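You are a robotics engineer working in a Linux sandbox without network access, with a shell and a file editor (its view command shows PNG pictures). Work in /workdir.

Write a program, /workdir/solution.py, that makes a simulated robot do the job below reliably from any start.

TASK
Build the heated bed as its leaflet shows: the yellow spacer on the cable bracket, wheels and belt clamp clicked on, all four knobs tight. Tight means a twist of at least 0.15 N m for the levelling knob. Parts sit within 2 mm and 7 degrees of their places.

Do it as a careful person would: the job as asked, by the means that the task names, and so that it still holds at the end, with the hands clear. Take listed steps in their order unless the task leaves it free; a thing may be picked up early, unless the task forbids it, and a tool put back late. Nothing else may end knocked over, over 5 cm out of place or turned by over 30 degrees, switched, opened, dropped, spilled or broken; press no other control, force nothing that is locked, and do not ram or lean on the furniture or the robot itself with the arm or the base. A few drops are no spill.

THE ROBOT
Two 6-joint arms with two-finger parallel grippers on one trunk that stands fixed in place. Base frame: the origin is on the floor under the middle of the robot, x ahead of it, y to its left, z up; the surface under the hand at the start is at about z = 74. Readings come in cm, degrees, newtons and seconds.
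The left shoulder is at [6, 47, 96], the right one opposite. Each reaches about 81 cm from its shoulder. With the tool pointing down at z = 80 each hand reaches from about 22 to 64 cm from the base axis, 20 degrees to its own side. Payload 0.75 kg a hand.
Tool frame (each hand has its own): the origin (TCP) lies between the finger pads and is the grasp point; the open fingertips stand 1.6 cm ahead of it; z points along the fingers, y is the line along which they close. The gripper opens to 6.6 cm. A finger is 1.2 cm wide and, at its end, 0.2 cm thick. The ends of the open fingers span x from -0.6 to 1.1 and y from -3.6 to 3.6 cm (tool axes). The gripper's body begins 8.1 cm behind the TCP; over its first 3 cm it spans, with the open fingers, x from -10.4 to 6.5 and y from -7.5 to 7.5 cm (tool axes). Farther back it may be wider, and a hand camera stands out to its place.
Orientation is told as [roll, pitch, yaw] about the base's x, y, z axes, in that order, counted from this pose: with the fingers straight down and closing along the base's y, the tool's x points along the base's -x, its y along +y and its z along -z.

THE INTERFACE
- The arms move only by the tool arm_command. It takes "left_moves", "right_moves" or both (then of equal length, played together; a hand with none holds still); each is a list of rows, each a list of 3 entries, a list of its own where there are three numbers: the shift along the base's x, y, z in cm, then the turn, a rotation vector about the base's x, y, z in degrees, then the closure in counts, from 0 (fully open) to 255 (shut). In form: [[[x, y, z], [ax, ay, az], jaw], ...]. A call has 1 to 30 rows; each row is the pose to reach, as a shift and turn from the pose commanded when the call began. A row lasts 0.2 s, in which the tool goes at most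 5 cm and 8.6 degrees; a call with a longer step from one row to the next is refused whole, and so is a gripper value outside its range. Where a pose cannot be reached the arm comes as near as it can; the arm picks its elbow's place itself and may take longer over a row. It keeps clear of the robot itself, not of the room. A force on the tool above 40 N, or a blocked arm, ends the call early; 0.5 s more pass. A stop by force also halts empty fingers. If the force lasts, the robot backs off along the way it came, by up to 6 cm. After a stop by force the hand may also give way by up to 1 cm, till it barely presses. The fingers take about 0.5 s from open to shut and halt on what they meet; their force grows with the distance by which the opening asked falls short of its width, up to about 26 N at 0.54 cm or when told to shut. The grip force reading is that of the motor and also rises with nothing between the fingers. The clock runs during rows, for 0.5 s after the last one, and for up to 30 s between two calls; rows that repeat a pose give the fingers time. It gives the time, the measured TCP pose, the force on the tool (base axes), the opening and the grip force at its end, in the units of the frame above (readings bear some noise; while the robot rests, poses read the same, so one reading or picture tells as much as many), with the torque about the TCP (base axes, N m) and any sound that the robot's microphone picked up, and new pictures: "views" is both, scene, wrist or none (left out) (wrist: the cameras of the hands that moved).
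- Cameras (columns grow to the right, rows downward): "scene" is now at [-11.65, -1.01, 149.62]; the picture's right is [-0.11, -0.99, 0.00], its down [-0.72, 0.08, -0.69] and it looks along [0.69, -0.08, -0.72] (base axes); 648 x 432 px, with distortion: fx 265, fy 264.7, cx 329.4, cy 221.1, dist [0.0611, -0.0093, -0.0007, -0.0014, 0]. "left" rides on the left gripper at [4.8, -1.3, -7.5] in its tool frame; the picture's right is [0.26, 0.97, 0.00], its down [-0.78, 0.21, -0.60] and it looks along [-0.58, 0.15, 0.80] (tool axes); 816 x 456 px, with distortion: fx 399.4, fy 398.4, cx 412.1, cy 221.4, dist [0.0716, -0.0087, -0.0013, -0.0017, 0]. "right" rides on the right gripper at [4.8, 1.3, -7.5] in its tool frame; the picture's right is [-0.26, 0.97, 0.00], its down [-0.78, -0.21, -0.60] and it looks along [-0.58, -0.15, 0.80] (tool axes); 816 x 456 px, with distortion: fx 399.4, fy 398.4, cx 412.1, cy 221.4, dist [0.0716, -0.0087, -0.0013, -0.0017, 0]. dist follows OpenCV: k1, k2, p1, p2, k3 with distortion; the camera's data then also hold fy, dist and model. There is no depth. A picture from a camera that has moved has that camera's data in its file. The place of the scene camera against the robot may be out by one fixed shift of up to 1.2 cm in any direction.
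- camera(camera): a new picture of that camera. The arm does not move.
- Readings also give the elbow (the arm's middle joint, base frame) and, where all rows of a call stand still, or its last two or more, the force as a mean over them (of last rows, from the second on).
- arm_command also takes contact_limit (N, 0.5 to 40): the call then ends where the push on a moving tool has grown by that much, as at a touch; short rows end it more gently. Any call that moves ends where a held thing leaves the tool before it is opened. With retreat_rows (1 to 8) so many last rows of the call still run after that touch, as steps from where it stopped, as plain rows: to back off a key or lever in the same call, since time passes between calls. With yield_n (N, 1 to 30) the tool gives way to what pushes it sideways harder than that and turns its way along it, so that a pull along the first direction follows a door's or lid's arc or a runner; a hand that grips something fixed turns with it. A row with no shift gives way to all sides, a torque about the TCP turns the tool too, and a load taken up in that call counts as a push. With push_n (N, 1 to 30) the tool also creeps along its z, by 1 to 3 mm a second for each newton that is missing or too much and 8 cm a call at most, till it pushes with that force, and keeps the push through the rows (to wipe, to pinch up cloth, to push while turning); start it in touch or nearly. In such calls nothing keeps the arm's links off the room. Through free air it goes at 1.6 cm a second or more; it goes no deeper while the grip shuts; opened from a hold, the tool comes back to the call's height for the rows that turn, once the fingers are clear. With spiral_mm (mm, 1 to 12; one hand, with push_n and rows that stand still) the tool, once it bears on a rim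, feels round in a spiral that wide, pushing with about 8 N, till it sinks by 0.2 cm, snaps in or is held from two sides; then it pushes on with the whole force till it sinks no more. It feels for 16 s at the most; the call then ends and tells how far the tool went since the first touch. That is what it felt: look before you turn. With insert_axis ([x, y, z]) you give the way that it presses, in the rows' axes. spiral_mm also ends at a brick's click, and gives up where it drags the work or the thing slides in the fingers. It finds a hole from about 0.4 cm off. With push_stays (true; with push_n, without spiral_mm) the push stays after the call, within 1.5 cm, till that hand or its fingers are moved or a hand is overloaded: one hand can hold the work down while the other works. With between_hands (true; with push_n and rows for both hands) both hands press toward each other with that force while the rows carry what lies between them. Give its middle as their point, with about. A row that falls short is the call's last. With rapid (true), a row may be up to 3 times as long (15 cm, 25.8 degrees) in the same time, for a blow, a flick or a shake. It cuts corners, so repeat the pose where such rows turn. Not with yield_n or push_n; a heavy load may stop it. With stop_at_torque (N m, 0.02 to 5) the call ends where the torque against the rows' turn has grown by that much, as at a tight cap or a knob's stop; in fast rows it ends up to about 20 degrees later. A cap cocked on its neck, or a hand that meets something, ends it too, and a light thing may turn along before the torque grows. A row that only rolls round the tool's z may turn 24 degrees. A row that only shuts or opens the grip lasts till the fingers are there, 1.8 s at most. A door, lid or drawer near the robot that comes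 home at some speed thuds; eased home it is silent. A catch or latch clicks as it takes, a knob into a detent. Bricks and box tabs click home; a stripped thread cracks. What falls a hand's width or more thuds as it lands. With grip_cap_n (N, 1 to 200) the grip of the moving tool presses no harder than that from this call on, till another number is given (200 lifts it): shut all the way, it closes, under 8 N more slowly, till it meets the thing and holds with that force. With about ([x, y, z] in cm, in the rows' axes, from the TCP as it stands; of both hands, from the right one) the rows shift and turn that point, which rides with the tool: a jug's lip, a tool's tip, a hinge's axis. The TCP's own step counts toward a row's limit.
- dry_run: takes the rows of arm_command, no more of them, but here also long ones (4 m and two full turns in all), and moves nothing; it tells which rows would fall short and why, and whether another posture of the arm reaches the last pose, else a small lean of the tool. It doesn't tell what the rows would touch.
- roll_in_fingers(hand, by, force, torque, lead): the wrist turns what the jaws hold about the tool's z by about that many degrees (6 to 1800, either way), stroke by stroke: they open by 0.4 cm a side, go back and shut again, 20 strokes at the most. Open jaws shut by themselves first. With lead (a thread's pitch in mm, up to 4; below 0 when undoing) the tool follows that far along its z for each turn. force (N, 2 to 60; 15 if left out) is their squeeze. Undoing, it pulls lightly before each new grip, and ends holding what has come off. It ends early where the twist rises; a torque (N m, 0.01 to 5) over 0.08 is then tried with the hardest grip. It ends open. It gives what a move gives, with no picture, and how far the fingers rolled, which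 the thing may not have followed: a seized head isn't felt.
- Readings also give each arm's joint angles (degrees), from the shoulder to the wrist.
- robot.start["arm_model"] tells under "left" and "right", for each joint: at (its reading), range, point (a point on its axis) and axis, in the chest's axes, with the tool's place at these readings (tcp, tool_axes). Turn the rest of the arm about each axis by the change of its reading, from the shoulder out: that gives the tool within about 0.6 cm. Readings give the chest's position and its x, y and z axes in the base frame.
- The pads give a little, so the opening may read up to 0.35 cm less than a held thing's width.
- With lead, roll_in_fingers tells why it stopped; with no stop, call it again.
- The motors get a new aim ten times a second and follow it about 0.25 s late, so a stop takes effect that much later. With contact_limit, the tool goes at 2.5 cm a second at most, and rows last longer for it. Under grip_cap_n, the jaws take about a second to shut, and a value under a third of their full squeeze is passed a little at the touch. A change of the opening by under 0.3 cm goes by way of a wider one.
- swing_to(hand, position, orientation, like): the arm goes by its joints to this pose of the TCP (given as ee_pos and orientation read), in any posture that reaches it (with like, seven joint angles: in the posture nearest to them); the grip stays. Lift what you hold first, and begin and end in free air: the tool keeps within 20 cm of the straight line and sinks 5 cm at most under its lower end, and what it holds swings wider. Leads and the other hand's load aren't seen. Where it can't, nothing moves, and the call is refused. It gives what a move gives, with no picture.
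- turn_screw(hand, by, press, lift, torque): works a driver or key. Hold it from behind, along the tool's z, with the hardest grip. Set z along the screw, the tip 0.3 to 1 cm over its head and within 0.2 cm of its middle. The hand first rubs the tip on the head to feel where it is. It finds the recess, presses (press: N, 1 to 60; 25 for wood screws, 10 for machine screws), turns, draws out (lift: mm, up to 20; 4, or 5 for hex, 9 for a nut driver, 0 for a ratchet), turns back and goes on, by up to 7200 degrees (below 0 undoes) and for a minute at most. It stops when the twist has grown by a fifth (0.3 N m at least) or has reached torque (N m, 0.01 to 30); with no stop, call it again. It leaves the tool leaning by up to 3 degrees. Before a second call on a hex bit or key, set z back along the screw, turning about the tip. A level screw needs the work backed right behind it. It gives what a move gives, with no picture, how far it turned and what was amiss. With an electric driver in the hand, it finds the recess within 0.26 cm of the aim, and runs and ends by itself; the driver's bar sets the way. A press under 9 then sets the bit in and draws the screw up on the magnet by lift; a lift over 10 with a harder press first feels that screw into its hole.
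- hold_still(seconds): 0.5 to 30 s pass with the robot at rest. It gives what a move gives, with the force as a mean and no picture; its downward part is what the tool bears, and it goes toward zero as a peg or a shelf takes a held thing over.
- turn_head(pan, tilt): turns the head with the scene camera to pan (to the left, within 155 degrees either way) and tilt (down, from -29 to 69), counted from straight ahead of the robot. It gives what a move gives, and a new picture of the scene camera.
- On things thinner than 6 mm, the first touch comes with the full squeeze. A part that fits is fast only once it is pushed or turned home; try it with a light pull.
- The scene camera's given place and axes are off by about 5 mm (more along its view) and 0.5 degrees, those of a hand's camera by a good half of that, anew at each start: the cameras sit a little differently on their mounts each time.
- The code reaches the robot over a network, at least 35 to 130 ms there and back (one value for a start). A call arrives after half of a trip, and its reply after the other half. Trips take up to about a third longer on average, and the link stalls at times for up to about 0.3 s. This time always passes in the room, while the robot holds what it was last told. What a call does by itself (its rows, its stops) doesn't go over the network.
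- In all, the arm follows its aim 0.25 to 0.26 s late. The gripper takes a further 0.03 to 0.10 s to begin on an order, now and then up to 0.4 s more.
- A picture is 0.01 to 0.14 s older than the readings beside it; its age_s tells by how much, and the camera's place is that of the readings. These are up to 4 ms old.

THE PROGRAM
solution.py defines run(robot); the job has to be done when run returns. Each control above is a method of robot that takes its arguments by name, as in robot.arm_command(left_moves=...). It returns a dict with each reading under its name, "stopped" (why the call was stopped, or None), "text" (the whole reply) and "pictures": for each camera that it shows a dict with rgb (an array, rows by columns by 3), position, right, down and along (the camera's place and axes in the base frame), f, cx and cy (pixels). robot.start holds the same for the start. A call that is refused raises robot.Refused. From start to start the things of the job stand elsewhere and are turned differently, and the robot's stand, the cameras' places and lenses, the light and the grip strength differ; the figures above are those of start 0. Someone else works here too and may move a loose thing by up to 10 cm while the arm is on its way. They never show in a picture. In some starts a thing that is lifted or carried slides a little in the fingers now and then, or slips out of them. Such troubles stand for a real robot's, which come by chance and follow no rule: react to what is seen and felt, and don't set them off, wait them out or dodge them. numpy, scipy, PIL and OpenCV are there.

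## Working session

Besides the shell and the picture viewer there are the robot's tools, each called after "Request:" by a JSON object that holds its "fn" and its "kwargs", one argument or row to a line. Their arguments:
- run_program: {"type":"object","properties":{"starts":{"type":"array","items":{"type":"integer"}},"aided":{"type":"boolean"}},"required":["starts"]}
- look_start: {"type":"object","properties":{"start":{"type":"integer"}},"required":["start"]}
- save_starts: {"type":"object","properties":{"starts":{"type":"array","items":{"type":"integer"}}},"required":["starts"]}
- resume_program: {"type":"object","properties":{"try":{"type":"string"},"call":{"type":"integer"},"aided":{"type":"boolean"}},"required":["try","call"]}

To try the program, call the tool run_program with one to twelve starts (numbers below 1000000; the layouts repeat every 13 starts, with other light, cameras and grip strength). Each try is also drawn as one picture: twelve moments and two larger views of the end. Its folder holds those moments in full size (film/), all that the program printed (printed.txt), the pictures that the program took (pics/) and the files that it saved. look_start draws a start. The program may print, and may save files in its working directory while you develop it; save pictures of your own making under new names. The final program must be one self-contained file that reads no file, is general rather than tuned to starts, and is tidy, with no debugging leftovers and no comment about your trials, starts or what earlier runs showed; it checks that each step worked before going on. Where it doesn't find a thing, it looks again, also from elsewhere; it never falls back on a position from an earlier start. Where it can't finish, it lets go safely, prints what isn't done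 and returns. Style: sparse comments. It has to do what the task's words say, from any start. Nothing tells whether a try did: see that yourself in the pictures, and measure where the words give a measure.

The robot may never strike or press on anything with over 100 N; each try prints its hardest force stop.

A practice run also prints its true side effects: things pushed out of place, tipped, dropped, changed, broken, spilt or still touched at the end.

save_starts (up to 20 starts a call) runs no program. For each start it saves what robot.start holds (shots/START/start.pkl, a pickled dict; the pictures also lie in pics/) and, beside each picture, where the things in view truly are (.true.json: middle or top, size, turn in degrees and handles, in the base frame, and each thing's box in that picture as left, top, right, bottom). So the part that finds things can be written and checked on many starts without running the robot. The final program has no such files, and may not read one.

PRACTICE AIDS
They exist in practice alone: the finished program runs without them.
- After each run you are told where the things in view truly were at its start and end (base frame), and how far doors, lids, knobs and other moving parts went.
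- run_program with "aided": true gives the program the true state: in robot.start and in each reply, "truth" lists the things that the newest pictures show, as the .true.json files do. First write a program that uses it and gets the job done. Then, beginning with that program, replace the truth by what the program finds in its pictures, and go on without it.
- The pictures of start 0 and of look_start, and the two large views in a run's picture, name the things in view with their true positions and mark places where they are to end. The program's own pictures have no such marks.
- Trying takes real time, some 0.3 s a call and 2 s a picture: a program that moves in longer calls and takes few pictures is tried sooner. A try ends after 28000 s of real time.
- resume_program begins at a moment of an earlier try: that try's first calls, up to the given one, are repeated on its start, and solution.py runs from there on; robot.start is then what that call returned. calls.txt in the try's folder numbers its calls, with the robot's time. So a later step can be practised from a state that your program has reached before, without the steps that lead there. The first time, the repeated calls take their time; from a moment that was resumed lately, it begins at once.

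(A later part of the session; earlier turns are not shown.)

```bash
cd /workdir; cat src/s1_geom.py src/s2_shape.py src/s3_parts.py
```

```text
"""Assembles the heated bed: bracket, spacers, carriage, wheels, belt clamp, knobs.

Units are cm and degrees. Poses are 4x4 matrices in the base frame.
"""
import copy
import itertools

import cv2
import numpy as np
from scipy.optimize import least_squares
from scipy.spatial import ConvexHull
from scipy.spatial.transform import Rotation

# ---------------------------------------------------------------- geometry

UP = np.array([0.0, 0.0, 1.0])
TOOL_DOWN = np.diag([-1.0, 1.0, -1.0])
norm = np.linalg.norm
inv = np.linalg.inv


def turn(vector):
    return cv2.Rodrigues(np.radians(np.asarray(vector, float)))[0]


def turn_of(R):
    return Rotation.from_matrix(R).as_rotvec(degrees=True)


def rot_y(angle):
    c, s = np.cos(np.radians(angle)), np.sin(np.radians(angle))
    return np.array([[c, 0, s], [0, 1, 0], [-s, 0, c]])


def rot_z(angle):
    c, s = np.cos(np.radians(angle)), np.sin(np.radians(angle))
    return np.array([[c, -s, 0], [s, c, 0], [0, 0, 1]])


def pose(position=(0, 0, 0), R=None):
    T = np.eye(4)
    T[:3, 3] = position
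    if R is not None:
        T[:3, :3] = R
    return T


def flat(x, y, z, yaw=0.0):
    return pose((x, y, z), rot_z(yaw))


def apply(T, points):
    return np.asarray(points, float) @ T[:3, :3].T + T[:3, 3]


def shifted(T, shift):
    return pose(T[:3, 3] + shift, T[:3, :3])


def nudged(T, delta):
    """T shifted by delta[:3] and turned about its own origin by delta[3:]."""
    return pose(T[:3, 3] + delta[:3], turn(delta[3:]) @ T[:3, :3])


def difference(A, B):
    return np.r_[A[:3, 3] - B[:3, 3], turn_of(A[:3, :3] @ B[:3, :3].T)]


def heading(v):
    return float(np.degrees(np.arctan2(v[1], v[0])))


def yaw_of(T):
    return heading(T[:3, 0])


def tilt_of(T):
    return float(np.degrees(np.arccos(np.clip(T[2, 2], -1, 1))))


def wrap(angle, period=360.0):
    return (angle + period / 2) % period - period / 2


def unit(v):
    return v / np.maximum(norm(v, axis=-1, keepdims=True), 1e-9)


def onto(a, b):
    """The least rotation that takes direction a to direction b."""
    axis = np.cross(a, b)
    return turn(unit(axis) * np.degrees(np.arctan2(norm(axis), a @ b)))


# ---------------------------------------------------------------- kinematics

UPPER_ARM, FOREARM, HAND, ELBOW_OFFSET = 30.59, 30.0, 19.975, 11.22
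REACH = 59.6
TABLE, CRUISE = 74.0, 83.0


def shoulder(side):
    """side is 1 for the right arm and -1 for the left one."""
    return np.array([6.0, -47.0 * side, 96.0])


def chain(side, q):
    """Tool pose, and a point on each joint's axis with that axis."""
    base = shoulder(side)
    A = rot_z(side * q[0])
    elbow = base + (A @ rot_y(q[1] + ELBOW_OFFSET))[:, 2] * UPPER_ARM
    B = A @ rot_y(q[1] + q[2])
    wrist = elbow + B[:, 2] * FOREARM
    C = B @ rot_z(side * q[3])
    R = C @ rot_y(q[4]) @ rot_z(side * q[5])
    points = np.array([base, base, elbow, wrist, wrist, wrist])
    axes = np.array([side * UP, A[:, 1], A[:, 1], side * B[:, 2], C[:, 1], side * R[:, 2]])
    return pose(wrist + R[:, 2] * HAND, R), points, axes


def forward(side, q):
    return chain(side, q)[0]


def stretch(side, T):
    return norm(T[:3, 3] - T[:3, 2] * HAND - shoulder(side))


def joints(side, T):
    w = T[:3, 3] - T[:3, 2] * HAND - shoulder(side)
    d = np.clip(norm(w), 1.0, UPPER_ARM + FOREARM - 1e-3)
    bend = np.degrees(np.arccos((d * d - UPPER_ARM ** 2 - FOREARM ** 2) / (2 * UPPER_ARM * FOREARM)))
    rise = np.degrees(np.arccos(w[2] / norm(w))
                      - np.arccos((d * d + UPPER_ARM ** 2 - FOREARM ** 2) / (2 * UPPER_ARM * d)))
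    W = (rot_z(heading(w)) @ rot_y(rise + bend)).T @ T[:3, :3]
    return np.array([side * heading(w), rise - ELBOW_OFFSET, bend + ELBOW_OFFSET, side * heading(W[:, 2]),
                     np.degrees(np.arccos(W[2, 2])), side * heading([-W[2, 0], W[2, 1]])])


# ---------------------------------------------------------------- shapes

def hull_planes(points):
    planes = ConvexHull(np.asarray(points, float)).equations
    return planes[np.unique(planes.round(4), axis=0, return_index=True)[1]]


def circle(centre, radius, count, start=0.0, sweep=360.0):
    closed = abs(sweep) >= 360
    a = np.radians(start + np.linspace(0, sweep, count, endpoint=not closed))
    return np.c_[centre[0] + radius * np.cos(a), centre[1] + radius * np.sin(a)]


def rectangle(x0, x1, y0, y1):
    return np.array([[x0, y0], [x1, y0], [x1, y1], [x0, y1]], float)


def rounded(before, centre, radius, after):
    """The outline from one corner round a disc, anticlockwise, to another corner."""
    first, last = (heading(p - centre) + sign * np.degrees(np.arccos(radius / norm(p - centre)))
                   for p, sign in ((np.array(before), 1), (np.array(after), -1)))
    return np.vstack([before, circle(centre, radius, 9, first, (last - first) % 360), after])


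class Shape:
    """Edge samples that a camera can match, and convex solids that hide them.

    A sample holds: point (3), tangent (3), lighter side (1 left of the tangent seen from
    above, -1 right, 0 unknown), and whether it is fine detail. A colour is a hue and a saturation.
    """

    def __init__(self, colour=None):
        self.colour = colour
        self.samples = np.zeros((0, 8))
        self.rods = []
        self.corners, self.solids = [], []

    def solid(self, corners):
        self.corners.append(np.asarray(corners, float))
        self.solids.append(hull_planes(corners))

    def add(self, points, tangents, light=0, fine=False):
        rows = np.zeros((len(points), 8))
        rows[:, :3], rows[:, 3:6], rows[:, 6], rows[:, 7] = points, tangents, light, fine
        self.samples = np.vstack([self.samples, rows])

    def line(self, a, b, count, **kind):
        a, b = np.asarray(a, float), np.asarray(b, float)
        self.add(a + np.outer((np.arange(count) + 0.5) / count, b - a), unit(b - a), **kind)

    def loop(self, corners, z, count, closed=True, **kind):
        corners = np.c_[corners, np.full(len(corners), z)]
        for k in range(len(corners) - (not closed)):
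            self.line(corners[k], corners[(k + 1) % len(corners)], count, **kind)

    def ring(self, centre, radius, z, count, start=0.0, sweep=360.0, **kind):
        rim = circle(centre, radius, count, start, sweep)
        out = unit(rim - centre)
        self.add(np.c_[rim, np.full(count, z)], np.c_[-out[:, 1], out[:, 0], np.zeros(count)], **kind)

    def block(self, corners, z0, z1):
        self.solid([(x, y, z) for x, y in corners for z in (z0, z1)])

    def box(self, corners, z0, z1, count, **kind):
        self.block(corners, z0, z1)
        self.loop(corners, z0, count, **kind)
        self.loop(corners, z1, count, **kind)
        for x, y in corners:
            self.line((x, y, z0), (x, y, z1), max(2, count // 2), **kind)

    def rod(self, centre, radius, z0, z1, count, fine=False):
        self.block(circle(centre, radius, 20), z0, z1)
        self.rods.append((centre[0], centre[1], radius, z0, z1, count, fine))

    def joined(self, other, T):
        """This shape with another one that stands upright on it at T."""
        both = Shape()
        rows = other.samples.copy()
        rows[:, :3], rows[:, 3:6] = apply(T, rows[:, :3]), rows[:, 3:6] @ T[:3, :3].T
        both.samples = np.vstack([self.samples, rows])
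        both.rods = self.rods + [(*apply(T, (x, y, 0))[:2], radius, z0 + T[2, 3], z1 + T[2, 3], count, fine)
                                 for x, y, radius, z0, z1, count, fine in other.rods]
        both.corners = self.corners + [apply(T, corners) for corners in other.corners]
        both.solids = self.solids + [planes @ inv(T) for planes in other.solids]
        return both

    def seen_from(self, eye):
        """All samples, with the two outlines that each rod has from the eye."""
        rows = [self.samples]
        for x, y, radius, z0, z1, count, fine in self.rods:
            away = np.array([eye[0] - x, eye[1] - y])
            half = np.degrees(np.arccos(min(1.0, radius / max(norm(away), 1e-6))))
            for px, py in circle((x, y), radius, 2, heading(away) - half, 2 * half):
                row = np.tile([px, py, 0, 0, 0, 1, 0, fine], (count, 1))
                row[:, 2] = z0 + (z1 - z0) * (np.arange(count) + 0.5) / count
                rows.append(row)
        return np.vstack(rows)


def hidden(eye, points, solids, margin):
    """Which points have one of the solids, grown by the margin, between them and the eye."""
    rays = points - eye
    covered = np.zeros(len(points), bool)
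    for planes in solids:
        rate = rays @ planes[:, :3].T
        gap = margin - planes[:, :3] @ eye - planes[:, 3]
        along = gap / np.where(np.abs(rate) < 1e-9, 1e-9, rate)
        enter = np.where(rate <= -1e-9, along, 0.0).max(axis=1)
        leave = np.where(rate > -1e-9, along, 1.0).min(axis=1)
        covered |= (enter < leave) & (enter < 1)
    return covered


# ---------------------------------------------------------------- the kit and the gripper

PLATE_HALF, PLATE_TOP, SCREW_TOP = 11.75, 0.3, 3.6
SCREWS = np.array([(-8.5, 8.5), (8.5, 8.5), (8.5, -8.5), (-8.5, -8.5)])
STUDS = np.array([(-3.1, 4.0), (3.1, 4.0), (3.1, -4.0), (-3.1, -4.0)])
CARRIAGE_TOP, STUD_SHOULDER, STUD_TOP, PIN_TOP = 0.4, 1.1, 2.1, 1.1
FINGERTIP, PAD_MIDDLE, OPEN = 1.6, 0.35, 6.6


def plate_shape():
    """Its y axis points to the edge with the connector, which stands beside the first screw."""
    shape = Shape()
    outline = rectangle(-PLATE_HALF, PLATE_HALF, -PLATE_HALF, PLATE_HALF)
    shape.block(outline, 0, PLATE_TOP)
    shape.loop(outline, PLATE_TOP, 64, light=-1)
    for screw in SCREWS:
        shape.rod(screw, 0.195, PLATE_TOP + 0.1, SCREW_TOP - 0.1, 12)
    connector = rectangle(-6.6, -5.0, 9.12, 10.12)
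    shape.box(connector, PLATE_TOP, 0.92, 4, fine=True)
    shape.block(connector, 0.92, 1.12)
    lanes = np.linspace(7.084, -7.042, 25)
    for k, y in enumerate(lanes):
        for sign in (1, -1):
            shape.line((-9.8, y - 0.15 * sign, PLATE_TOP), (9.8, y - 0.15 * sign, PLATE_TOP), 12,
                       light=sign, fine=True)
        if k < 24:
            end = (-1) ** k
            shape.line((10.5 * end, lanes[k + 1], PLATE_TOP), (10.5 * end, y, PLATE_TOP), 3, light=end, fine=True)
            shape.line((10.2 * end, lanes[k + 1], PLATE_TOP), (10.2 * end, y, PLATE_TOP), 1, light=-end, fine=True)
    return shape


def carriage_shape():
    """The two pins stand on its y axis."""
    shape = Shape()
    arm = rounded((4.78, 3.11), SCREWS[1], 1.18, (3.9, 5.58))
    mirrors = np.sign(SCREWS)
    shape.block(np.vstack([arm[[0, -1]] * mirror for mirror in mirrors]), 0, CARRIAGE_TOP)
    for mirror, screw, stud in zip(mirrors, SCREWS, STUDS):
        shape.block(arm * mirror, 0, CARRIAGE_TOP)
        shape.loop(arm[:2] * mirror, CARRIAGE_TOP, 12, closed=False)
        shape.loop(arm[1:-1] * mirror, CARRIAGE_TOP, 1, closed=False)
        shape.loop(arm[-2:] * mirror, CARRIAGE_TOP, 12, closed=False)
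        shape.ring(screw, 0.25, CARRIAGE_TOP, 8, fine=True)
        shape.box(circle(stud, 0.52, 6, 30), CARRIAGE_TOP, STUD_SHOULDER, 2, fine=True)
        shape.rod(stud, 0.25, STUD_SHOULDER, STUD_TOP - 0.2, 4, fine=True)
        shape.ring(stud, 0.15, STUD_TOP, 6, fine=True)
    for sign in (1, -1):
        shape.loop(arm[0] * [[sign, 1], [sign, -1]], CARRIAGE_TOP, 20, closed=False)
        shape.loop(arm[-1] * [[1, sign], [-1, sign]], CARRIAGE_TOP, 24, closed=False)
        shape.rod((0, 1.1 * sign), 0.15, CARRIAGE_TOP, PIN_TOP - 0.1, 3, fine=True)
        shape.ring((0, 1.1 * sign), 0.1, PIN_TOP, 5, fine=True)
    return shape


def bracket_shape():
    """Its origin is the hole; mounted, its axes are those of the plate."""
    shape = Shape((-141, 0.48))
    outline = np.vstack([rounded((1.4, 2.1), np.zeros(2), 1.0, (4.0, 0.1)), (4.0, 2.1)])
    shape.block(outline, 0, 0.3)
    shape.block(rectangle(1.6, 3.8, 2.1, 4.8), 0, 0.3)
    for z in (0, 0.3):
        shape.loop(outline[:2], z, 6, closed=False)
        shape.loop(outline[1:-2], z, 1, closed=False)
        shape.loop(outline[-3:], z, 7, closed=False)
        shape.line((2.0, 4.8, z), (3.4, 4.8, z), 3)
    shape.ring((0, 0), 0.225, 0.3, 10, fine=True)
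    shape.loop(rectangle(1.86, 3.55, 0.55, 1.64), 0.3, 4)
    for x in (1.6, 3.4):
        shape.box(rectangle(x, x + 0.4, 2.2, 4.8), 0, 1.4, 3)
    return shape


def spacer_shape(height, colour):
    shape = Shape(colour)
    shape.rod((0, 0), 0.785, 0, height, 7)
    shape.ring((0, 0), 0.78, 0.04, 28)
    shape.ring((0, 0), 0.785, height - 0.01, 28)
    shape.ring((0, 0), 0.225, height - 0.01, 12, fine=True, light=-1)
    return shape


def wheel_shape():
    shape = Shape()
    shape.rod((0, 0), 1.19, 0.21, 0.79, 3)
    shape.block(circle((0, 0), 0.98, 20), 0, 1.0)
    for radius, z in ((0.98, 0), (1.19, 0.21), (1.19, 0.79), (0.98, 1.0)):
        shape.ring((0, 0), radius, z, 24, fine=radius < 1)
    shape.ring((0, 0), 0.757, 1.0, 32, light=1)
    shape.ring((0, 0), 0.29, 1.0, 12, fine=True, light=-1)
    return shape


def clamp_shape():
    shape = Shape((122, 0.33))
    shape.box(rectangle(-0.7, 0.7, -1.8, 1.8), 0, 0.8, 5)
    for x in (-0.7, 0.13):
        shape.box(rectangle(x, x + 0.57, -1.8, 1.8), 0.8, 1.4, 5)
    return shape


def knob_shape():
    shape = Shape((3, 0.6))
    lobes = circle((0, 0), 2.25 + 0.13 * np.cos(np.arange(48) * np.pi / 2), 48)
    shape.loop(lobes, 1.4, 2)
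    shape.block(circle((0, 0), 2.12, 20), 0, 1.4)
    shape.ring((0, 0), 0.395, 1.4, 16, fine=True)
    shape.ring((0, 0), 0.235, 1.4, 12, fine=True, light=-1)
    return shape


def finger_shape(width):
    wedge = ([(x, y, FINGERTIP) for x in (-0.08, 0.82) for y in (0, 0.2)]
             + [(x, y, -3.6) for x in (-2.05, 2.0) for y in (0.5, 2.2)])
    root = [(x, y, z) for x, z in ((2, -3.5), (-2.05, -3.5), (2.85, -4.5), (3.2, -5.5), (3, -6.8), (-3.3, -6.8))
            for y in (0.5 if x < 0 else 0.75, 2.3)]
    shape = Shape()
    for sign in (1, -1):
        for points in (wedge, root):
            shape.solid([(x, sign * (y + width / 2), z) for x, y, z in points])
    return shape


def gripper_points(closed, opened):
    """Points on the fingers as they go from one opening to the other, and on the gripper's body."""
    fingers = [(0.37 + u * (0.45 + back * (0.23 if u > 0 else 0.38)), sign * y, FINGERTIP - back)
               for back in np.r_[np.arange(0, 3, 0.3), np.arange(3, 8.5, 0.7)]
               for u in np.linspace(-1, 1, 5) for sign in (1, -1)
               for y in np.linspace(closed / 2, opened / 2 + min(0.2 + 0.39 * back, 2.3), 6)]
    body = [(x, y, z) for x in np.linspace(-10.4, 6.5, 22) for y in np.linspace(-7.5, 7.5, 20)
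            for z in (-8.1, -9.5, -11, -13) if z == -8.1 or x in (-10.4, 6.5) or abs(y) == 7.5]
    camera = [(x, y, -7.0) for x in (3.5, 4.5, 5.5, 6.5) for y in np.linspace(-3.5, 3.5, 9)]
    return np.array(fingers + body + camera)


class Kind:
    """A sort of part.

    It is gripped at the grip point, which lies at the height of the fingertips, by a tool that faces one of the
    headings; all are given in the part's frame. It looks the same after a turn by the period (0: any turn).
    """

    def __init__(self, name, shape, count, width, period, headings, grip=(0, 0, 0.45), pinch=PAD_MIDDLE, lean=15):
        self.name, self.shape, self.count, self.width, self.period = name, shape, count, width, period
        self.headings, self.grip, self.pinch, self.lean = headings, np.array(grip, float), pinch, lean
        self.corners = np.vstack(shape.corners)
        self.height = self.corners[:, 2].max()
        self.middle = (self.corners.min(axis=0) + self.corners.max(axis=0)) / 2
        self.radius = norm((self.corners - self.middle)[:, :2], axis=1).max()

    def hold(self, facing, lean):
        """The tool's pose in the part's frame."""
        R = rot_z(facing) @ rot_y(-lean) @ TOOL_DOWN
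        rise = 0.4 * np.cos(np.radians(lean)) + 0.35 * abs(np.sin(np.radians(lean)))
        return pose(self.grip + rise * UP - R @ [self.pinch, 0, FINGERTIP - 0.4], R)


PLATE = plate_shape()
ALL_ROUND = range(0, 360, 15)
BRACKET = Kind("bracket", bracket_shape(), 1, 2.2, 360, (90, 270), grip=(2.7, 3.3, 0.45))
SHORT_SPACER = Kind("yellow spacer", spacer_shape(1.5, (47, 0.6)), 1, 1.6, 0, ALL_ROUND)
TALL_SPACER = Kind("orange spacer", spacer_shape(1.8, (16, 0.6)), 3, 1.6, 0, ALL_ROUND)
CARRIAGE = Kind("carriage", carriage_shape(), 1, 2.5, 180, (0, 180), grip=(0, 0, CARRIAGE_TOP + 0.15), lean=0)
WHEEL = Kind("wheel", wheel_shape(), 4, 2.35, 0, ALL_ROUND, grip=(0, 0, 0.35))
CLAMP = Kind("belt clamp", clamp_shape(), 1, 1.4, 180, (90, 270))
KNOB = Kind("knob", knob_shape(), 4, 4.65, 30, range(15, 360, 30), pinch=0.15, lean=0)
KINDS = (BRACKET, SHORT_SPACER, TALL_SPACER, CARRIAGE, WHEEL, CLAMP, KNOB)
```

```bash
cd /workdir; cat src/s4_vision.py
```

```text
# ---------------------------------------------------------------- pictures

class View:
    """An undistorted picture, the camera's pose, and the solids known to stand in its way."""

    def __init__(self, picture, camera=None, screens=()):
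        rgb = np.asarray(picture["rgb"])[:, :, :3].astype(np.float32) / 255
        self.K = np.array([[picture["f"], 0, picture["cx"]],
                           [0, picture.get("fy", picture["f"]), picture["cy"]], [0, 0, 1]])
        self.size = rgb.shape[1], rgb.shape[0]
        dist = np.asarray(picture.get("dist", np.zeros(5)), float)
        u, v = cv2.initUndistortRectifyMap(self.K, dist, None, self.K, self.size, cv2.CV_32FC1)
        self.rgb = np.clip(cv2.remap(rgb, u, v, cv2.INTER_CUBIC, borderMode=cv2.BORDER_REPLICATE), 0, 1)
        self.valid = (u > 2) & (v > 2) & (u < self.size[0] - 3) & (v < self.size[1] - 3)
        self.lab = cv2.GaussianBlur(cv2.cvtColor(self.rgb, cv2.COLOR_RGB2Lab), (0, 0), 0.7)
        self.camera = stated_pose(picture) if camera is None else camera
        self.screens = list(screens)
        self.slopes, self.tints, self.outlines = {}, {}, False

    @property
    def eye(self):
        return self.camera[:3, 3]

    def local(self, points):
        return (points - self.eye) @ self.camera[:3, :3]

    def project(self, points):
        p = self.local(np.asarray(points, float))
        return p[..., :2] / np.maximum(p[..., 2:], 0.5) * self.K[[0, 1], [0, 1]] + self.K[:2, 2]

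    def cast(self, pixels, z):
        """Where the rays through these pixels meet the level z."""
        p = (np.asarray(pixels, float) - self.K[:2, 2]) / self.K[[0, 1], [0, 1]]
        rays = np.concatenate([p, np.ones_like(p[..., :1])], axis=-1) @ self.camera[:3, :3].T
        return self.eye + rays * (z - self.eye[2]) / np.minimum(rays[..., 2:], -1e-3)

    def within(self, pixels):
        u, v = np.moveaxis(np.rint(pixels).astype(int), -1, 0)
        inside = (u >= 0) & (v >= 0) & (u < self.size[0]) & (v < self.size[1])
        return inside & self.valid[v * inside, u * inside]

    def shows(self, points, others=()):
        points = np.atleast_2d(np.asarray(points, float))
        clear = self.within(self.project(points)) & (self.local(points)[:, 2] > 1)
        for shape, T, margin in [*self.screens, *others]:
            back = inv(T)
            clear[clear] = ~hidden(apply(back, self.eye), apply(back, points[clear]), shape.solids, margin)
        return clear

    def chroma(self):
        """Hue and saturation as a complex number for each pixel, with the colour cast taken out."""
        if None not in self.tints:
            rgb = cv2.GaussianBlur(self.rgb, (0, 0), 0.7)
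            some = rgb[::4, ::4].reshape(-1, 3)
            grey = some[(np.ptp(some, axis=1) < 0.22 * some.max(axis=1)) & (some.max(axis=1) > 0.25)]
            if len(grey) > 200:
                rgb = rgb * np.median(grey.mean(axis=1, keepdims=True) / grey, axis=0)
            self.tints[None] = rgb @ np.exp(2j * np.pi / 3 * np.arange(3)).astype(np.complex64) / (rgb.max(axis=2) + 0.08)
        return self.tints[None]

    def tint(self, colour):
        """How much each pixel has of the colour, from 0 to 1."""
        if colour not in self.tints:
            share = self.chroma() * np.complex64(np.exp(-1j * np.radians(colour[0])) / colour[1])
            self.tints[colour] = np.clip(1.6 * (share.real - 1.5 * np.abs(share.imag)) - 0.2, 0, 1)
        return self.tints[colour]

    def tinted(self, shape):
        """The view in which a coloured shape is matched by its outline alone."""
        if shape.colour is None:
            return self
        view = copy.copy(self)
        view.lab, view.slopes, view.outlines = self.tint(shape.colour)[..., None] * np.float32([30, 0, 0]), {}, True
        return view

    def slope(self, blur):
        """Colour gradients, scaled so that a step gives about its height."""
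        if blur not in self.slopes:
            soft = cv2.GaussianBlur(self.lab, (0, 0), blur) * float(1.25 * np.hypot(blur, 1.0))
            self.slopes[blur] = np.stack([cv2.Sobel(soft, cv2.CV_32F, 1, 0, ksize=1),
                                          cv2.Sobel(soft, cv2.CV_32F, 0, 1, ksize=1)], axis=2)
        return self.slopes[blur]


def stated_pose(picture):
    axes = np.array([picture["right"], picture["down"], picture["along"]], float).T
    u, _, vt = np.linalg.svd(axes)
    return pose(picture["position"], u @ vt)


def sample(image, pixels):
    pixels = pixels.astype(np.float32)
    return cv2.remap(image, pixels[..., 0], pixels[..., 1], cv2.INTER_LINEAR, borderMode=cv2.BORDER_REPLICATE)


def edges_in(view, shape, T, others=(), fine=True):
    """The shape's visible samples: rows of its table, points, pixels, normals and lighter sides."""
    eye = apply(inv(T), view.eye)
    rows = shape.seen_from(eye)
    index = np.flatnonzero(fine | (rows[:, 7] == 0))
    index = index[view.shows(apply(T, rows[index, :3]), others)]
    index = index[~hidden(eye, rows[index, :3], shape.solids, -0.02)]
    points = apply(T, rows[index, :3])
    pixels = view.project(points)
    along = view.project(points + 0.01 * rows[index, 3:6] @ T[:3, :3].T) - pixels
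    normals = unit(np.c_[along[:, 1], -along[:, 0]])
    light = rows[index, 6]
    if not view.outlines:
        return index, points, pixels, normals, light
    ahead, behind = (hidden(eye, apply(inv(T), view.cast(pixels + step * normals, T[2, 3] - 4)), shape.solids, 0)
                     for step in (1.5, -1.5))
    return [column[ahead != behind] for column in (index, points, pixels, normals, ahead * 2.0 - 1)]


def strength(change, light):
    """How well a colour change across an edge fits it, from 0 to 1."""
    height = np.where(light == 0, norm(change, axis=-1), np.maximum(change[..., 0] * light, 0))
    return height ** 2 / (height ** 2 + 4.0 ** 2), height


def edge_peaks(view, pixels, normals, light, span):
    """Offsets along each normal at which the picture has an edge, and how clear each one is."""
    steps = np.arange(-span - 1, span + 1.01, 0.5)
    line = pixels[:, None] + steps[None, :, None] * normals[:, None]
    side = normals[:, None, ::-1] * [1, -1]
    profile = sum(sample(view.lab, line + k * side) for k in (-1.5, 0, 1.5)) / 3
    clear, height = strength(3.0 * (profile[:, 2:] - profile[:, :-2]), light[:, None])
    before, here, after = height[:, :-2], height[:, 1:-1], height[:, 2:]
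    peak = (here > before) & (here >= after) & (here > 1.2)
    offsets = steps[2:-2] + 0.25 * (before - after) / np.minimum(before - 2 * here + after, -1e-6) * peak
    return offsets, peak * clear[:, 1:-1] * np.sqrt(here / np.maximum(height.max(axis=1, keepdims=True), 1e-6))


def nearest_peak(offsets, clear, expected, width):
    score = clear * np.exp(-0.5 * ((offsets - expected[:, None]) / width) ** 2)
    best = score.argmax(axis=1)
    rows = np.arange(len(best))
    return offsets[rows, best], score[rows, best]


def pixel_rates(view, points, normals, pivot):
    """Pixels moved along the normals per cm of shift and per degree of turn about the pivot."""
    p = view.local(points)
    n = normals * view.K[[0, 1], [0, 1]] / p[:, 2:]
    push = np.c_[n, -(n * p[:, :2]).sum(axis=1) / p[:, 2]] @ view.camera[:3, :3].T
    return np.c_[push, np.radians(np.cross(points - pivot, push))]


def belief(shift, angle, axes=None):
    """Information matrix of a pose known to within these spreads along and about the axes."""
    frame = np.kron(np.eye(2), np.eye(3) if axes is None else axes)
    spread = np.r_[np.broadcast_to(shift, 3), np.broadcast_to(angle, 3)]
    return frame @ np.diag(spread ** -2.0) @ frame.T


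class Fit:
    """A fitted pose, the share of the visible edges that match, and what the picture adds to the prior."""

    def __init__(self, T, match=0.0, count=0, information=np.zeros((6, 6))):
        self.T, self.match, self.count, self.information = T, match, count, information


def fit(view, shape, T, prior, mean=None, spans=(6, 3, 2, 2), others=()):
    """Moves the shape from T until its edges lie on those of the picture."""
    mean = T if mean is None else mean
    for span in spans:
        _, points, pixels, normals, light = edges_in(view, shape, T, others, fine=span <= 3)
        if len(points) < 8:
            return Fit(T)
        offsets, clear = edge_peaks(view, pixels, normals, light, span + 1)
        rates = pixel_rates(view, points, normals, T[:3, 3])
        away, delta = difference(T, mean), np.zeros(6)
        for width in span * np.array([0.8, 0.6, 0.5, 0.4, 0.4]):
            found, weight = nearest_peak(offsets, clear, rates @ delta, width)
            scale = 1 / (0.15 * span) ** 2 / (1 + weight.sum() / 12)
            information = scale * (rates.T * weight) @ rates
            delta = np.linalg.solve(information + prior, scale * (rates.T * weight) @ found - prior @ away)
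        T = nudged(T, delta)
    return Fit(T, float(weight.mean()), len(points), information)


def sweep(view, shape, starts, shifts, blur, others=(), fine=False, most=160):
    """Scores every start pose under every shift; returns (score, pose) of each start's best, best first."""
    slope, best = view.slope(blur), []
    for T in starts:
        _, points, _, normals, light = edges_in(view, shape, T, others, fine)
        if len(points) < 8:
            continue
        some = np.linspace(0, len(points) - 1, min(most, len(points))).astype(int)
        pixels = view.project(points[some][None] + shifts[:, None])
        inside = view.within(pixels)
        u, v = np.moveaxis(np.rint(pixels).astype(int), -1, 0) * inside
        g, n = slope[v, u], normals[some].astype(np.float32)
        across = g[:, :, 0] * n[:, :1] + g[:, :, 1] * n[:, 1:]
        along = norm(g[:, :, 0] * n[:, 1:] - g[:, :, 1] * n[:, :1], axis=-1)
        height = np.maximum(strength(across, light[some])[1] - along, 0)
        score = (inside * height / (height + 10.0)).mean(axis=1)
        best.append((float(score.max()), shifted(T, shifts[score.argmax()])))
    return sorted(best, key=lambda item: -item[0])


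def grid(radius, step, axes=np.eye(3)[:2]):
    ticks = np.arange(-int(radius / step), int(radius / step) + 1) * step
    flat_grid = np.array(list(itertools.product(ticks, ticks)))
    return flat_grid[norm(flat_grid, axis=1) <= radius + 1e-6] @ axes


def search(view, shape, starts, shifts, blur, prior, mean=None, others=()):
    """The best fit from the first start pose or from the best place of a sweep."""
    rough = view.tinted(shape)
    swept = [T for _, T in sweep(rough, shape, starts, shifts, blur, others)[:1]]
    tries = [(starts[0], (3, 2, 2))] + [(T, (2.5 * blur + 3, 4, 3, 2, 2)) for T in starts[:1] + swept]
    best = max((fit(rough, shape, T, prior, mean, spans, others) for T, spans in tries), key=lambda found: found.match)
    if rough is not view and best.count:
        sharp = fit(view, shape, best.T, prior, mean, (2, 1.5, 1.5), others)
        best.T, best.count = sharp.T, sharp.count
    return best
```

```bash
cd /workdir; cat src/s5_arm.py
```

```text
# ---------------------------------------------------------------- arms

class Trouble(Exception):
    pass


class Link:
    """The robot and its latest readings."""

    def __init__(self, robot):
        self.robot, self.reply = robot, robot.start

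    def call(self, name, **arguments):
        try:
            reply = getattr(self.robot, name)(**arguments)
        except self.robot.Refused as refusal:
            raise Trouble(f"{name} was refused: {refusal}") from None
        self.reply = {**self.reply, "stopped": None, **reply}
        return reply


class Arm:
    """Works in true poses: the calibration links them to the motors' readings, the lag model to the commands."""

    FRICTION = np.array([0.25, 0.62, 0.45, 0.15, 0.15, 0.33])
    SOFTNESS = np.array([0, 0.00216, 0.00252, 0.055, 0.0155, 0])
    LOW = TABLE + 3.5
    LOWEST = np.array([-170, -100, 20, -120, 8, -168])
    HIGHEST = np.array([170, 66, 172, 120, 122, 168])

    def __init__(self, link, name):
        self.link, self.name, self.side = link, name, 1 if name == "right" else -1
        self.stated_mount = inv(self.reading()) @ stated_pose(link.robot.start["pictures"][name])
        self.calibrate(np.zeros(15))
        self.doubt = 0.5
        self.load = None
        self.way = np.ones(6)
        self.learnt, self.habits = np.zeros((2, 6)), np.zeros((2, 6))
        self.aim = forward(self.side, self.motors() - self.sag(self.motors()))
        self.jaw = 0

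    def calibrate(self, values):
        self.calibration = values
        self.offsets, self.base = values[:6], pose(values[12:15])
        self.mount = nudged(self.stated_mount, values[6:12])

    def read(self, key):
        return np.array(self.link.reply[f"{self.name}_{key}"], float)

    def reading(self):
        R = Rotation.from_euler("xyz", self.read("orientation"), degrees=True).as_matrix()
        return pose(self.read("ee_pos"), R @ TOOL_DOWN)

    def motors(self):
        return joints(self.side, self.reading())

    def tool_at(self, q):
        return self.base @ forward(self.side, q + self.offsets)

    @property
    def tool(self):
        return self.tool_at(self.motors())

    @property
    def width(self):
        return float(self.read("width"))

    def solve(self, T):
        q = joints(self.side, inv(self.base) @ T) - self.offsets
        q[5] = wrap(q[5])
        return q

    def reaches(self, T, limit=REACH):
        q = self.solve(T)
        return (stretch(self.side, inv(self.base) @ T) < limit
                and bool(np.all((q > self.LOWEST) & (q < self.HIGHEST))))

    def posed(self, point, roll=0.0, lean=0.0):
        """Tool at the point, leaning away from the shoulder, rolled from where the camera is on the near side."""
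        return pose(point, rot_z(heading(point - shoulder(self.side))) @ rot_y(-lean) @ rot_z(roll) @ TOOL_DOWN)

    def sag(self, q):
        T, points, axes = chain(self.side, q)
        weights = np.where(np.arange(6)[:, None] < 3, points[3], T[:3, 3])
        levers = (axes * np.cross(weights - points, -UP)).sum(axis=1)
        return levers * [0, 0.021, 0.025, 0.05, 0.02, 0]

    def lag(self, q, way):
        """How far the joints stay from their command while they slide this way."""
        return self.sag(q) - self.FRICTION * way + self.learnt[(way > 0).astype(int), np.arange(6)]

    def rows(self, commands):
        """Joint commands as poses that are no further apart than a row may go."""
        last, poses = joints(self.side, self.aim), []
        for q in commands:
            step = difference(forward(self.side, q), forward(self.side, last))
            count = int(max(norm(step[:3]) / 4.3, norm(step[3:]) / 7.8)) + 1
            poses += [forward(self.side, last + (q - last) * (k + 1) / count) for k in range(count)]
            last = q
        return poses

    def relative(self, poses):
        steps = [difference(T, self.aim) for T in poses]
        return [[step[:3].tolist(), step[3:].tolist(), int(self.jaw)] for step in steps]

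    def send(self, commands, **options):
        """Plays joint commands; returns why the arm stopped early, if it did."""
        poses = self.rows(commands)
        for k in range(0, len(poses), 21):
            part = poses[k:k + 21]
            reply = self.link.call("arm_command", **{f"{self.name}_moves": self.relative(part)}, **options)
            self.aim = part[-1]
            if reply["stopped"]:
                self.forget_aim()
                return reply["stopped"]
        return None

    def forget_aim(self):
        q = self.motors()
        self.aim = forward(self.side, q - self.sag(q))

    def line(self, start, end, step):
        """Joint poses on a straight line; the wrist rolls evenly."""
        A, B = self.tool_at(start), self.tool_at(end)
        count = int(max(norm(B[:3, 3] - A[:3, 3]) / step, np.abs(end - start)[3:].max() / 7.0)) + 1
        path = []
        for s in np.arange(1, count + 1) / count:
            axis = unit(A[:3, 2] * (1 - s) + B[:3, 2] * s)
            q = self.solve(pose(A[:3, 3] * (1 - s) + B[:3, 3] * s, onto(A[:3, 2], axis) @ A[:3, :3]))
            q[5] = start[5] * (1 - s) + end[5] * s
            path.append(q)
        return path

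    def plan(self, targets, step):
        """Commands that take the tool through the targets, and the way each joint slides last."""
        last, way = self.motors(), self.way.copy()
        turned, commands = last.copy(), []
        for target in targets:
            end = self.solve(target)
            for q in self.line(last, end, step):
                way = np.where((q - turned) * way < -0.12, -way, way)
                turned = np.where((q - turned) * way > 0, q, turned)
                commands.append(q - self.lag(q, way))
            last = end
        return commands, way

    def move(self, *targets, step=3.5, rest=1, **options):
        commands, way = self.plan(targets, step)
        before = self.motors()
        stopped = self.send(commands + commands[-1:] * rest, **options)
        self.way = way
        if not stopped:
            error = self.motors() - self.solve(targets[-1])
            slid = np.abs(self.motors() - before) > 2.0
            self.learnt[(way > 0).astype(int), np.arange(6)] += 0.3 * np.clip(error, -0.5, 0.5) * slid
        return stopped

    def land(self, T, trim, shaken, sink=0.0, rise=2.5):
        """Comes down on T, always in the same manner, so that friction acts alike each time.

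        Near the table, where the elbow would hardly move, the stroke slants outward. The shaken joints, which
        the stroke doesn't move, are first slid into place from one side.
        """
        q = self.solve(T)
        low = T[2, 3] < self.LOW
        back = UP - 0.22 * low * unit((T[:3, 3] - shoulder(self.side)) * [1, 1, 0])
        self.way = np.array([1.0, 1, -1 if low else 1, 1, -1, 1])
        end = forward(self.side, q + trim - self.lag(q, self.way * [0, 1, 1, 1, 1, 1]))
        heights = [*np.arange(rise, 0.2 - sink, -0.5), -sink]
        top, *stroke = [joints(self.side, shifted(end, z * back)) for z in heights]
        shake = 1.4 * shaken * np.array([1, 0, 0, 1, 0, 1])
        before = [top, top - shake, top - shake, top - shake / 2, top, top] if shake.any() else [top] * 3
        return self.send(before + stroke + stroke[-1:])

    def correction(self, T, point, tolerance):
        """How many tolerances a point of the tool is off, and the change of the fewest joints that mends that."""
        _, points, axes = chain(self.side, self.motors() + self.offsets)
        miss = difference(self.tool @ pose(point), T @ pose(point)) / tolerance
        rates = np.c_[np.radians(np.cross(axes, apply(self.tool, point) - points)), axes].T / tolerance[:, None]
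        for more in ([], [3], [5], [3, 5], [0, 3, 5]):
            used, change = [1, 2, 4, *more], np.zeros(6)
            normal = rates[:, used].T @ rates[:, used] + 0.3 * np.eye(len(used))
            change[used] = np.linalg.solve(normal, -rates[:, used].T @ miss)
            if norm(miss + rates @ change) < 0.7:
                break
        return norm(miss), change

    def settle(self, T, point, tolerance, tries=5, trim=None, rise=2.5):
        """Lands on T until the point is within the tolerance; returns the joints' trim.

        A trim that is given has just led to where the arm stands.
        """
        fresh, habit = trim is None, self.habits[int(T[2, 3] < self.LOW)]
        shaken, trim = np.array([0, 0, 0, 1, 0, 1]) * fresh, habit.copy() if fresh else trim
        for attempt in range(tries):
            if attempt or fresh:
                self.land(T, trim, shaken, rise=rise)
            miss, change = self.correction(T, point, np.asarray(tolerance))
            if fresh and not attempt:
                habit += 0.4 * np.clip(change, -0.4, 0.4) * [0, 1, 1, 0, 1, 0]
            say('   land', difference(self.tool @ pose(point), T @ pose(point)), round(miss, 1), change)
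            if miss < 1 or attempt == tries - 1:
                break
            shaken, trim = change != 0, trim + 0.8 * change
        return trim

    def press(self, start, force):
        """Bears straight down with about this force on what the tool touches under the joint command start."""
        T, points, axes = chain(self.side, self.motors())
        give = self.SOFTNESS * (axes * np.cross(T[:3, 3] - points, -UP)).sum(axis=1)
        now = joints(self.side, self.aim)
        return self.send([now + (start + force * give - now) * s for s in (0.25, 0.5, 0.75, 1, 1, 1)])

    def set_jaw(self, width):
        self.jaw = int(round(255 * np.clip(1 - width / OPEN, 0, 1)))

    def grip(self, width, **options):
        self.set_jaw(width)
        self.link.call("arm_command", **{f"{self.name}_moves": self.relative([self.aim] * 3)}, **options)

    def allowed(self, T):
        """Whether the arm can come down to T without meeting the robot itself."""
        path = [shifted(T, max(2.0, CRUISE - T[2, 3]) * UP), T]
        commands = self.line(self.motors(), self.solve(path[0]), 12.0)[1::3] + [self.solve(P) for P in path]
        poses = [forward(self.side, q - self.sag(q)) for q in commands]
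        return "fall short" not in self.link.call("dry_run", **{f"{self.name}_moves": self.relative(poses)})["text"]

    def travel(self, T):
        """Goes to T over everything that lies on the table."""
        ends = [self.tool, T]
        if norm((ends[0] - T)[:2, 3]) < 1.0 and norm(difference(*ends)[3:]) < 10:
            return self.move(T)
        return self.move(*[shifted(P, (CRUISE - P[2, 3]) * UP) for P in ends if P[2, 3] < CRUISE], T)

    def look(self):
        picture = self.link.call("camera", camera=self.name)["pictures"][self.name]
        return View(picture, self.tool @ self.mount, [(finger_shape(self.width), self.tool, self.doubt)])

    def viewing(self, point, distance, roll=0.0, lean=0.0, above=0.15):
        """A reachable tool pose from which the camera sees the point ahead of the fingers."""
        sight = self.mount[:3, 3] + distance * unit(self.mount[:3, 2] - above * self.mount[:3, 1])
        for more in range(0, 60, 3):
            T = self.posed(np.asarray(point, float), roll, lean + more)
            T = shifted(T, -T[:3, :3] @ sight)
            if self.reaches(T):
                return T
        return None
```

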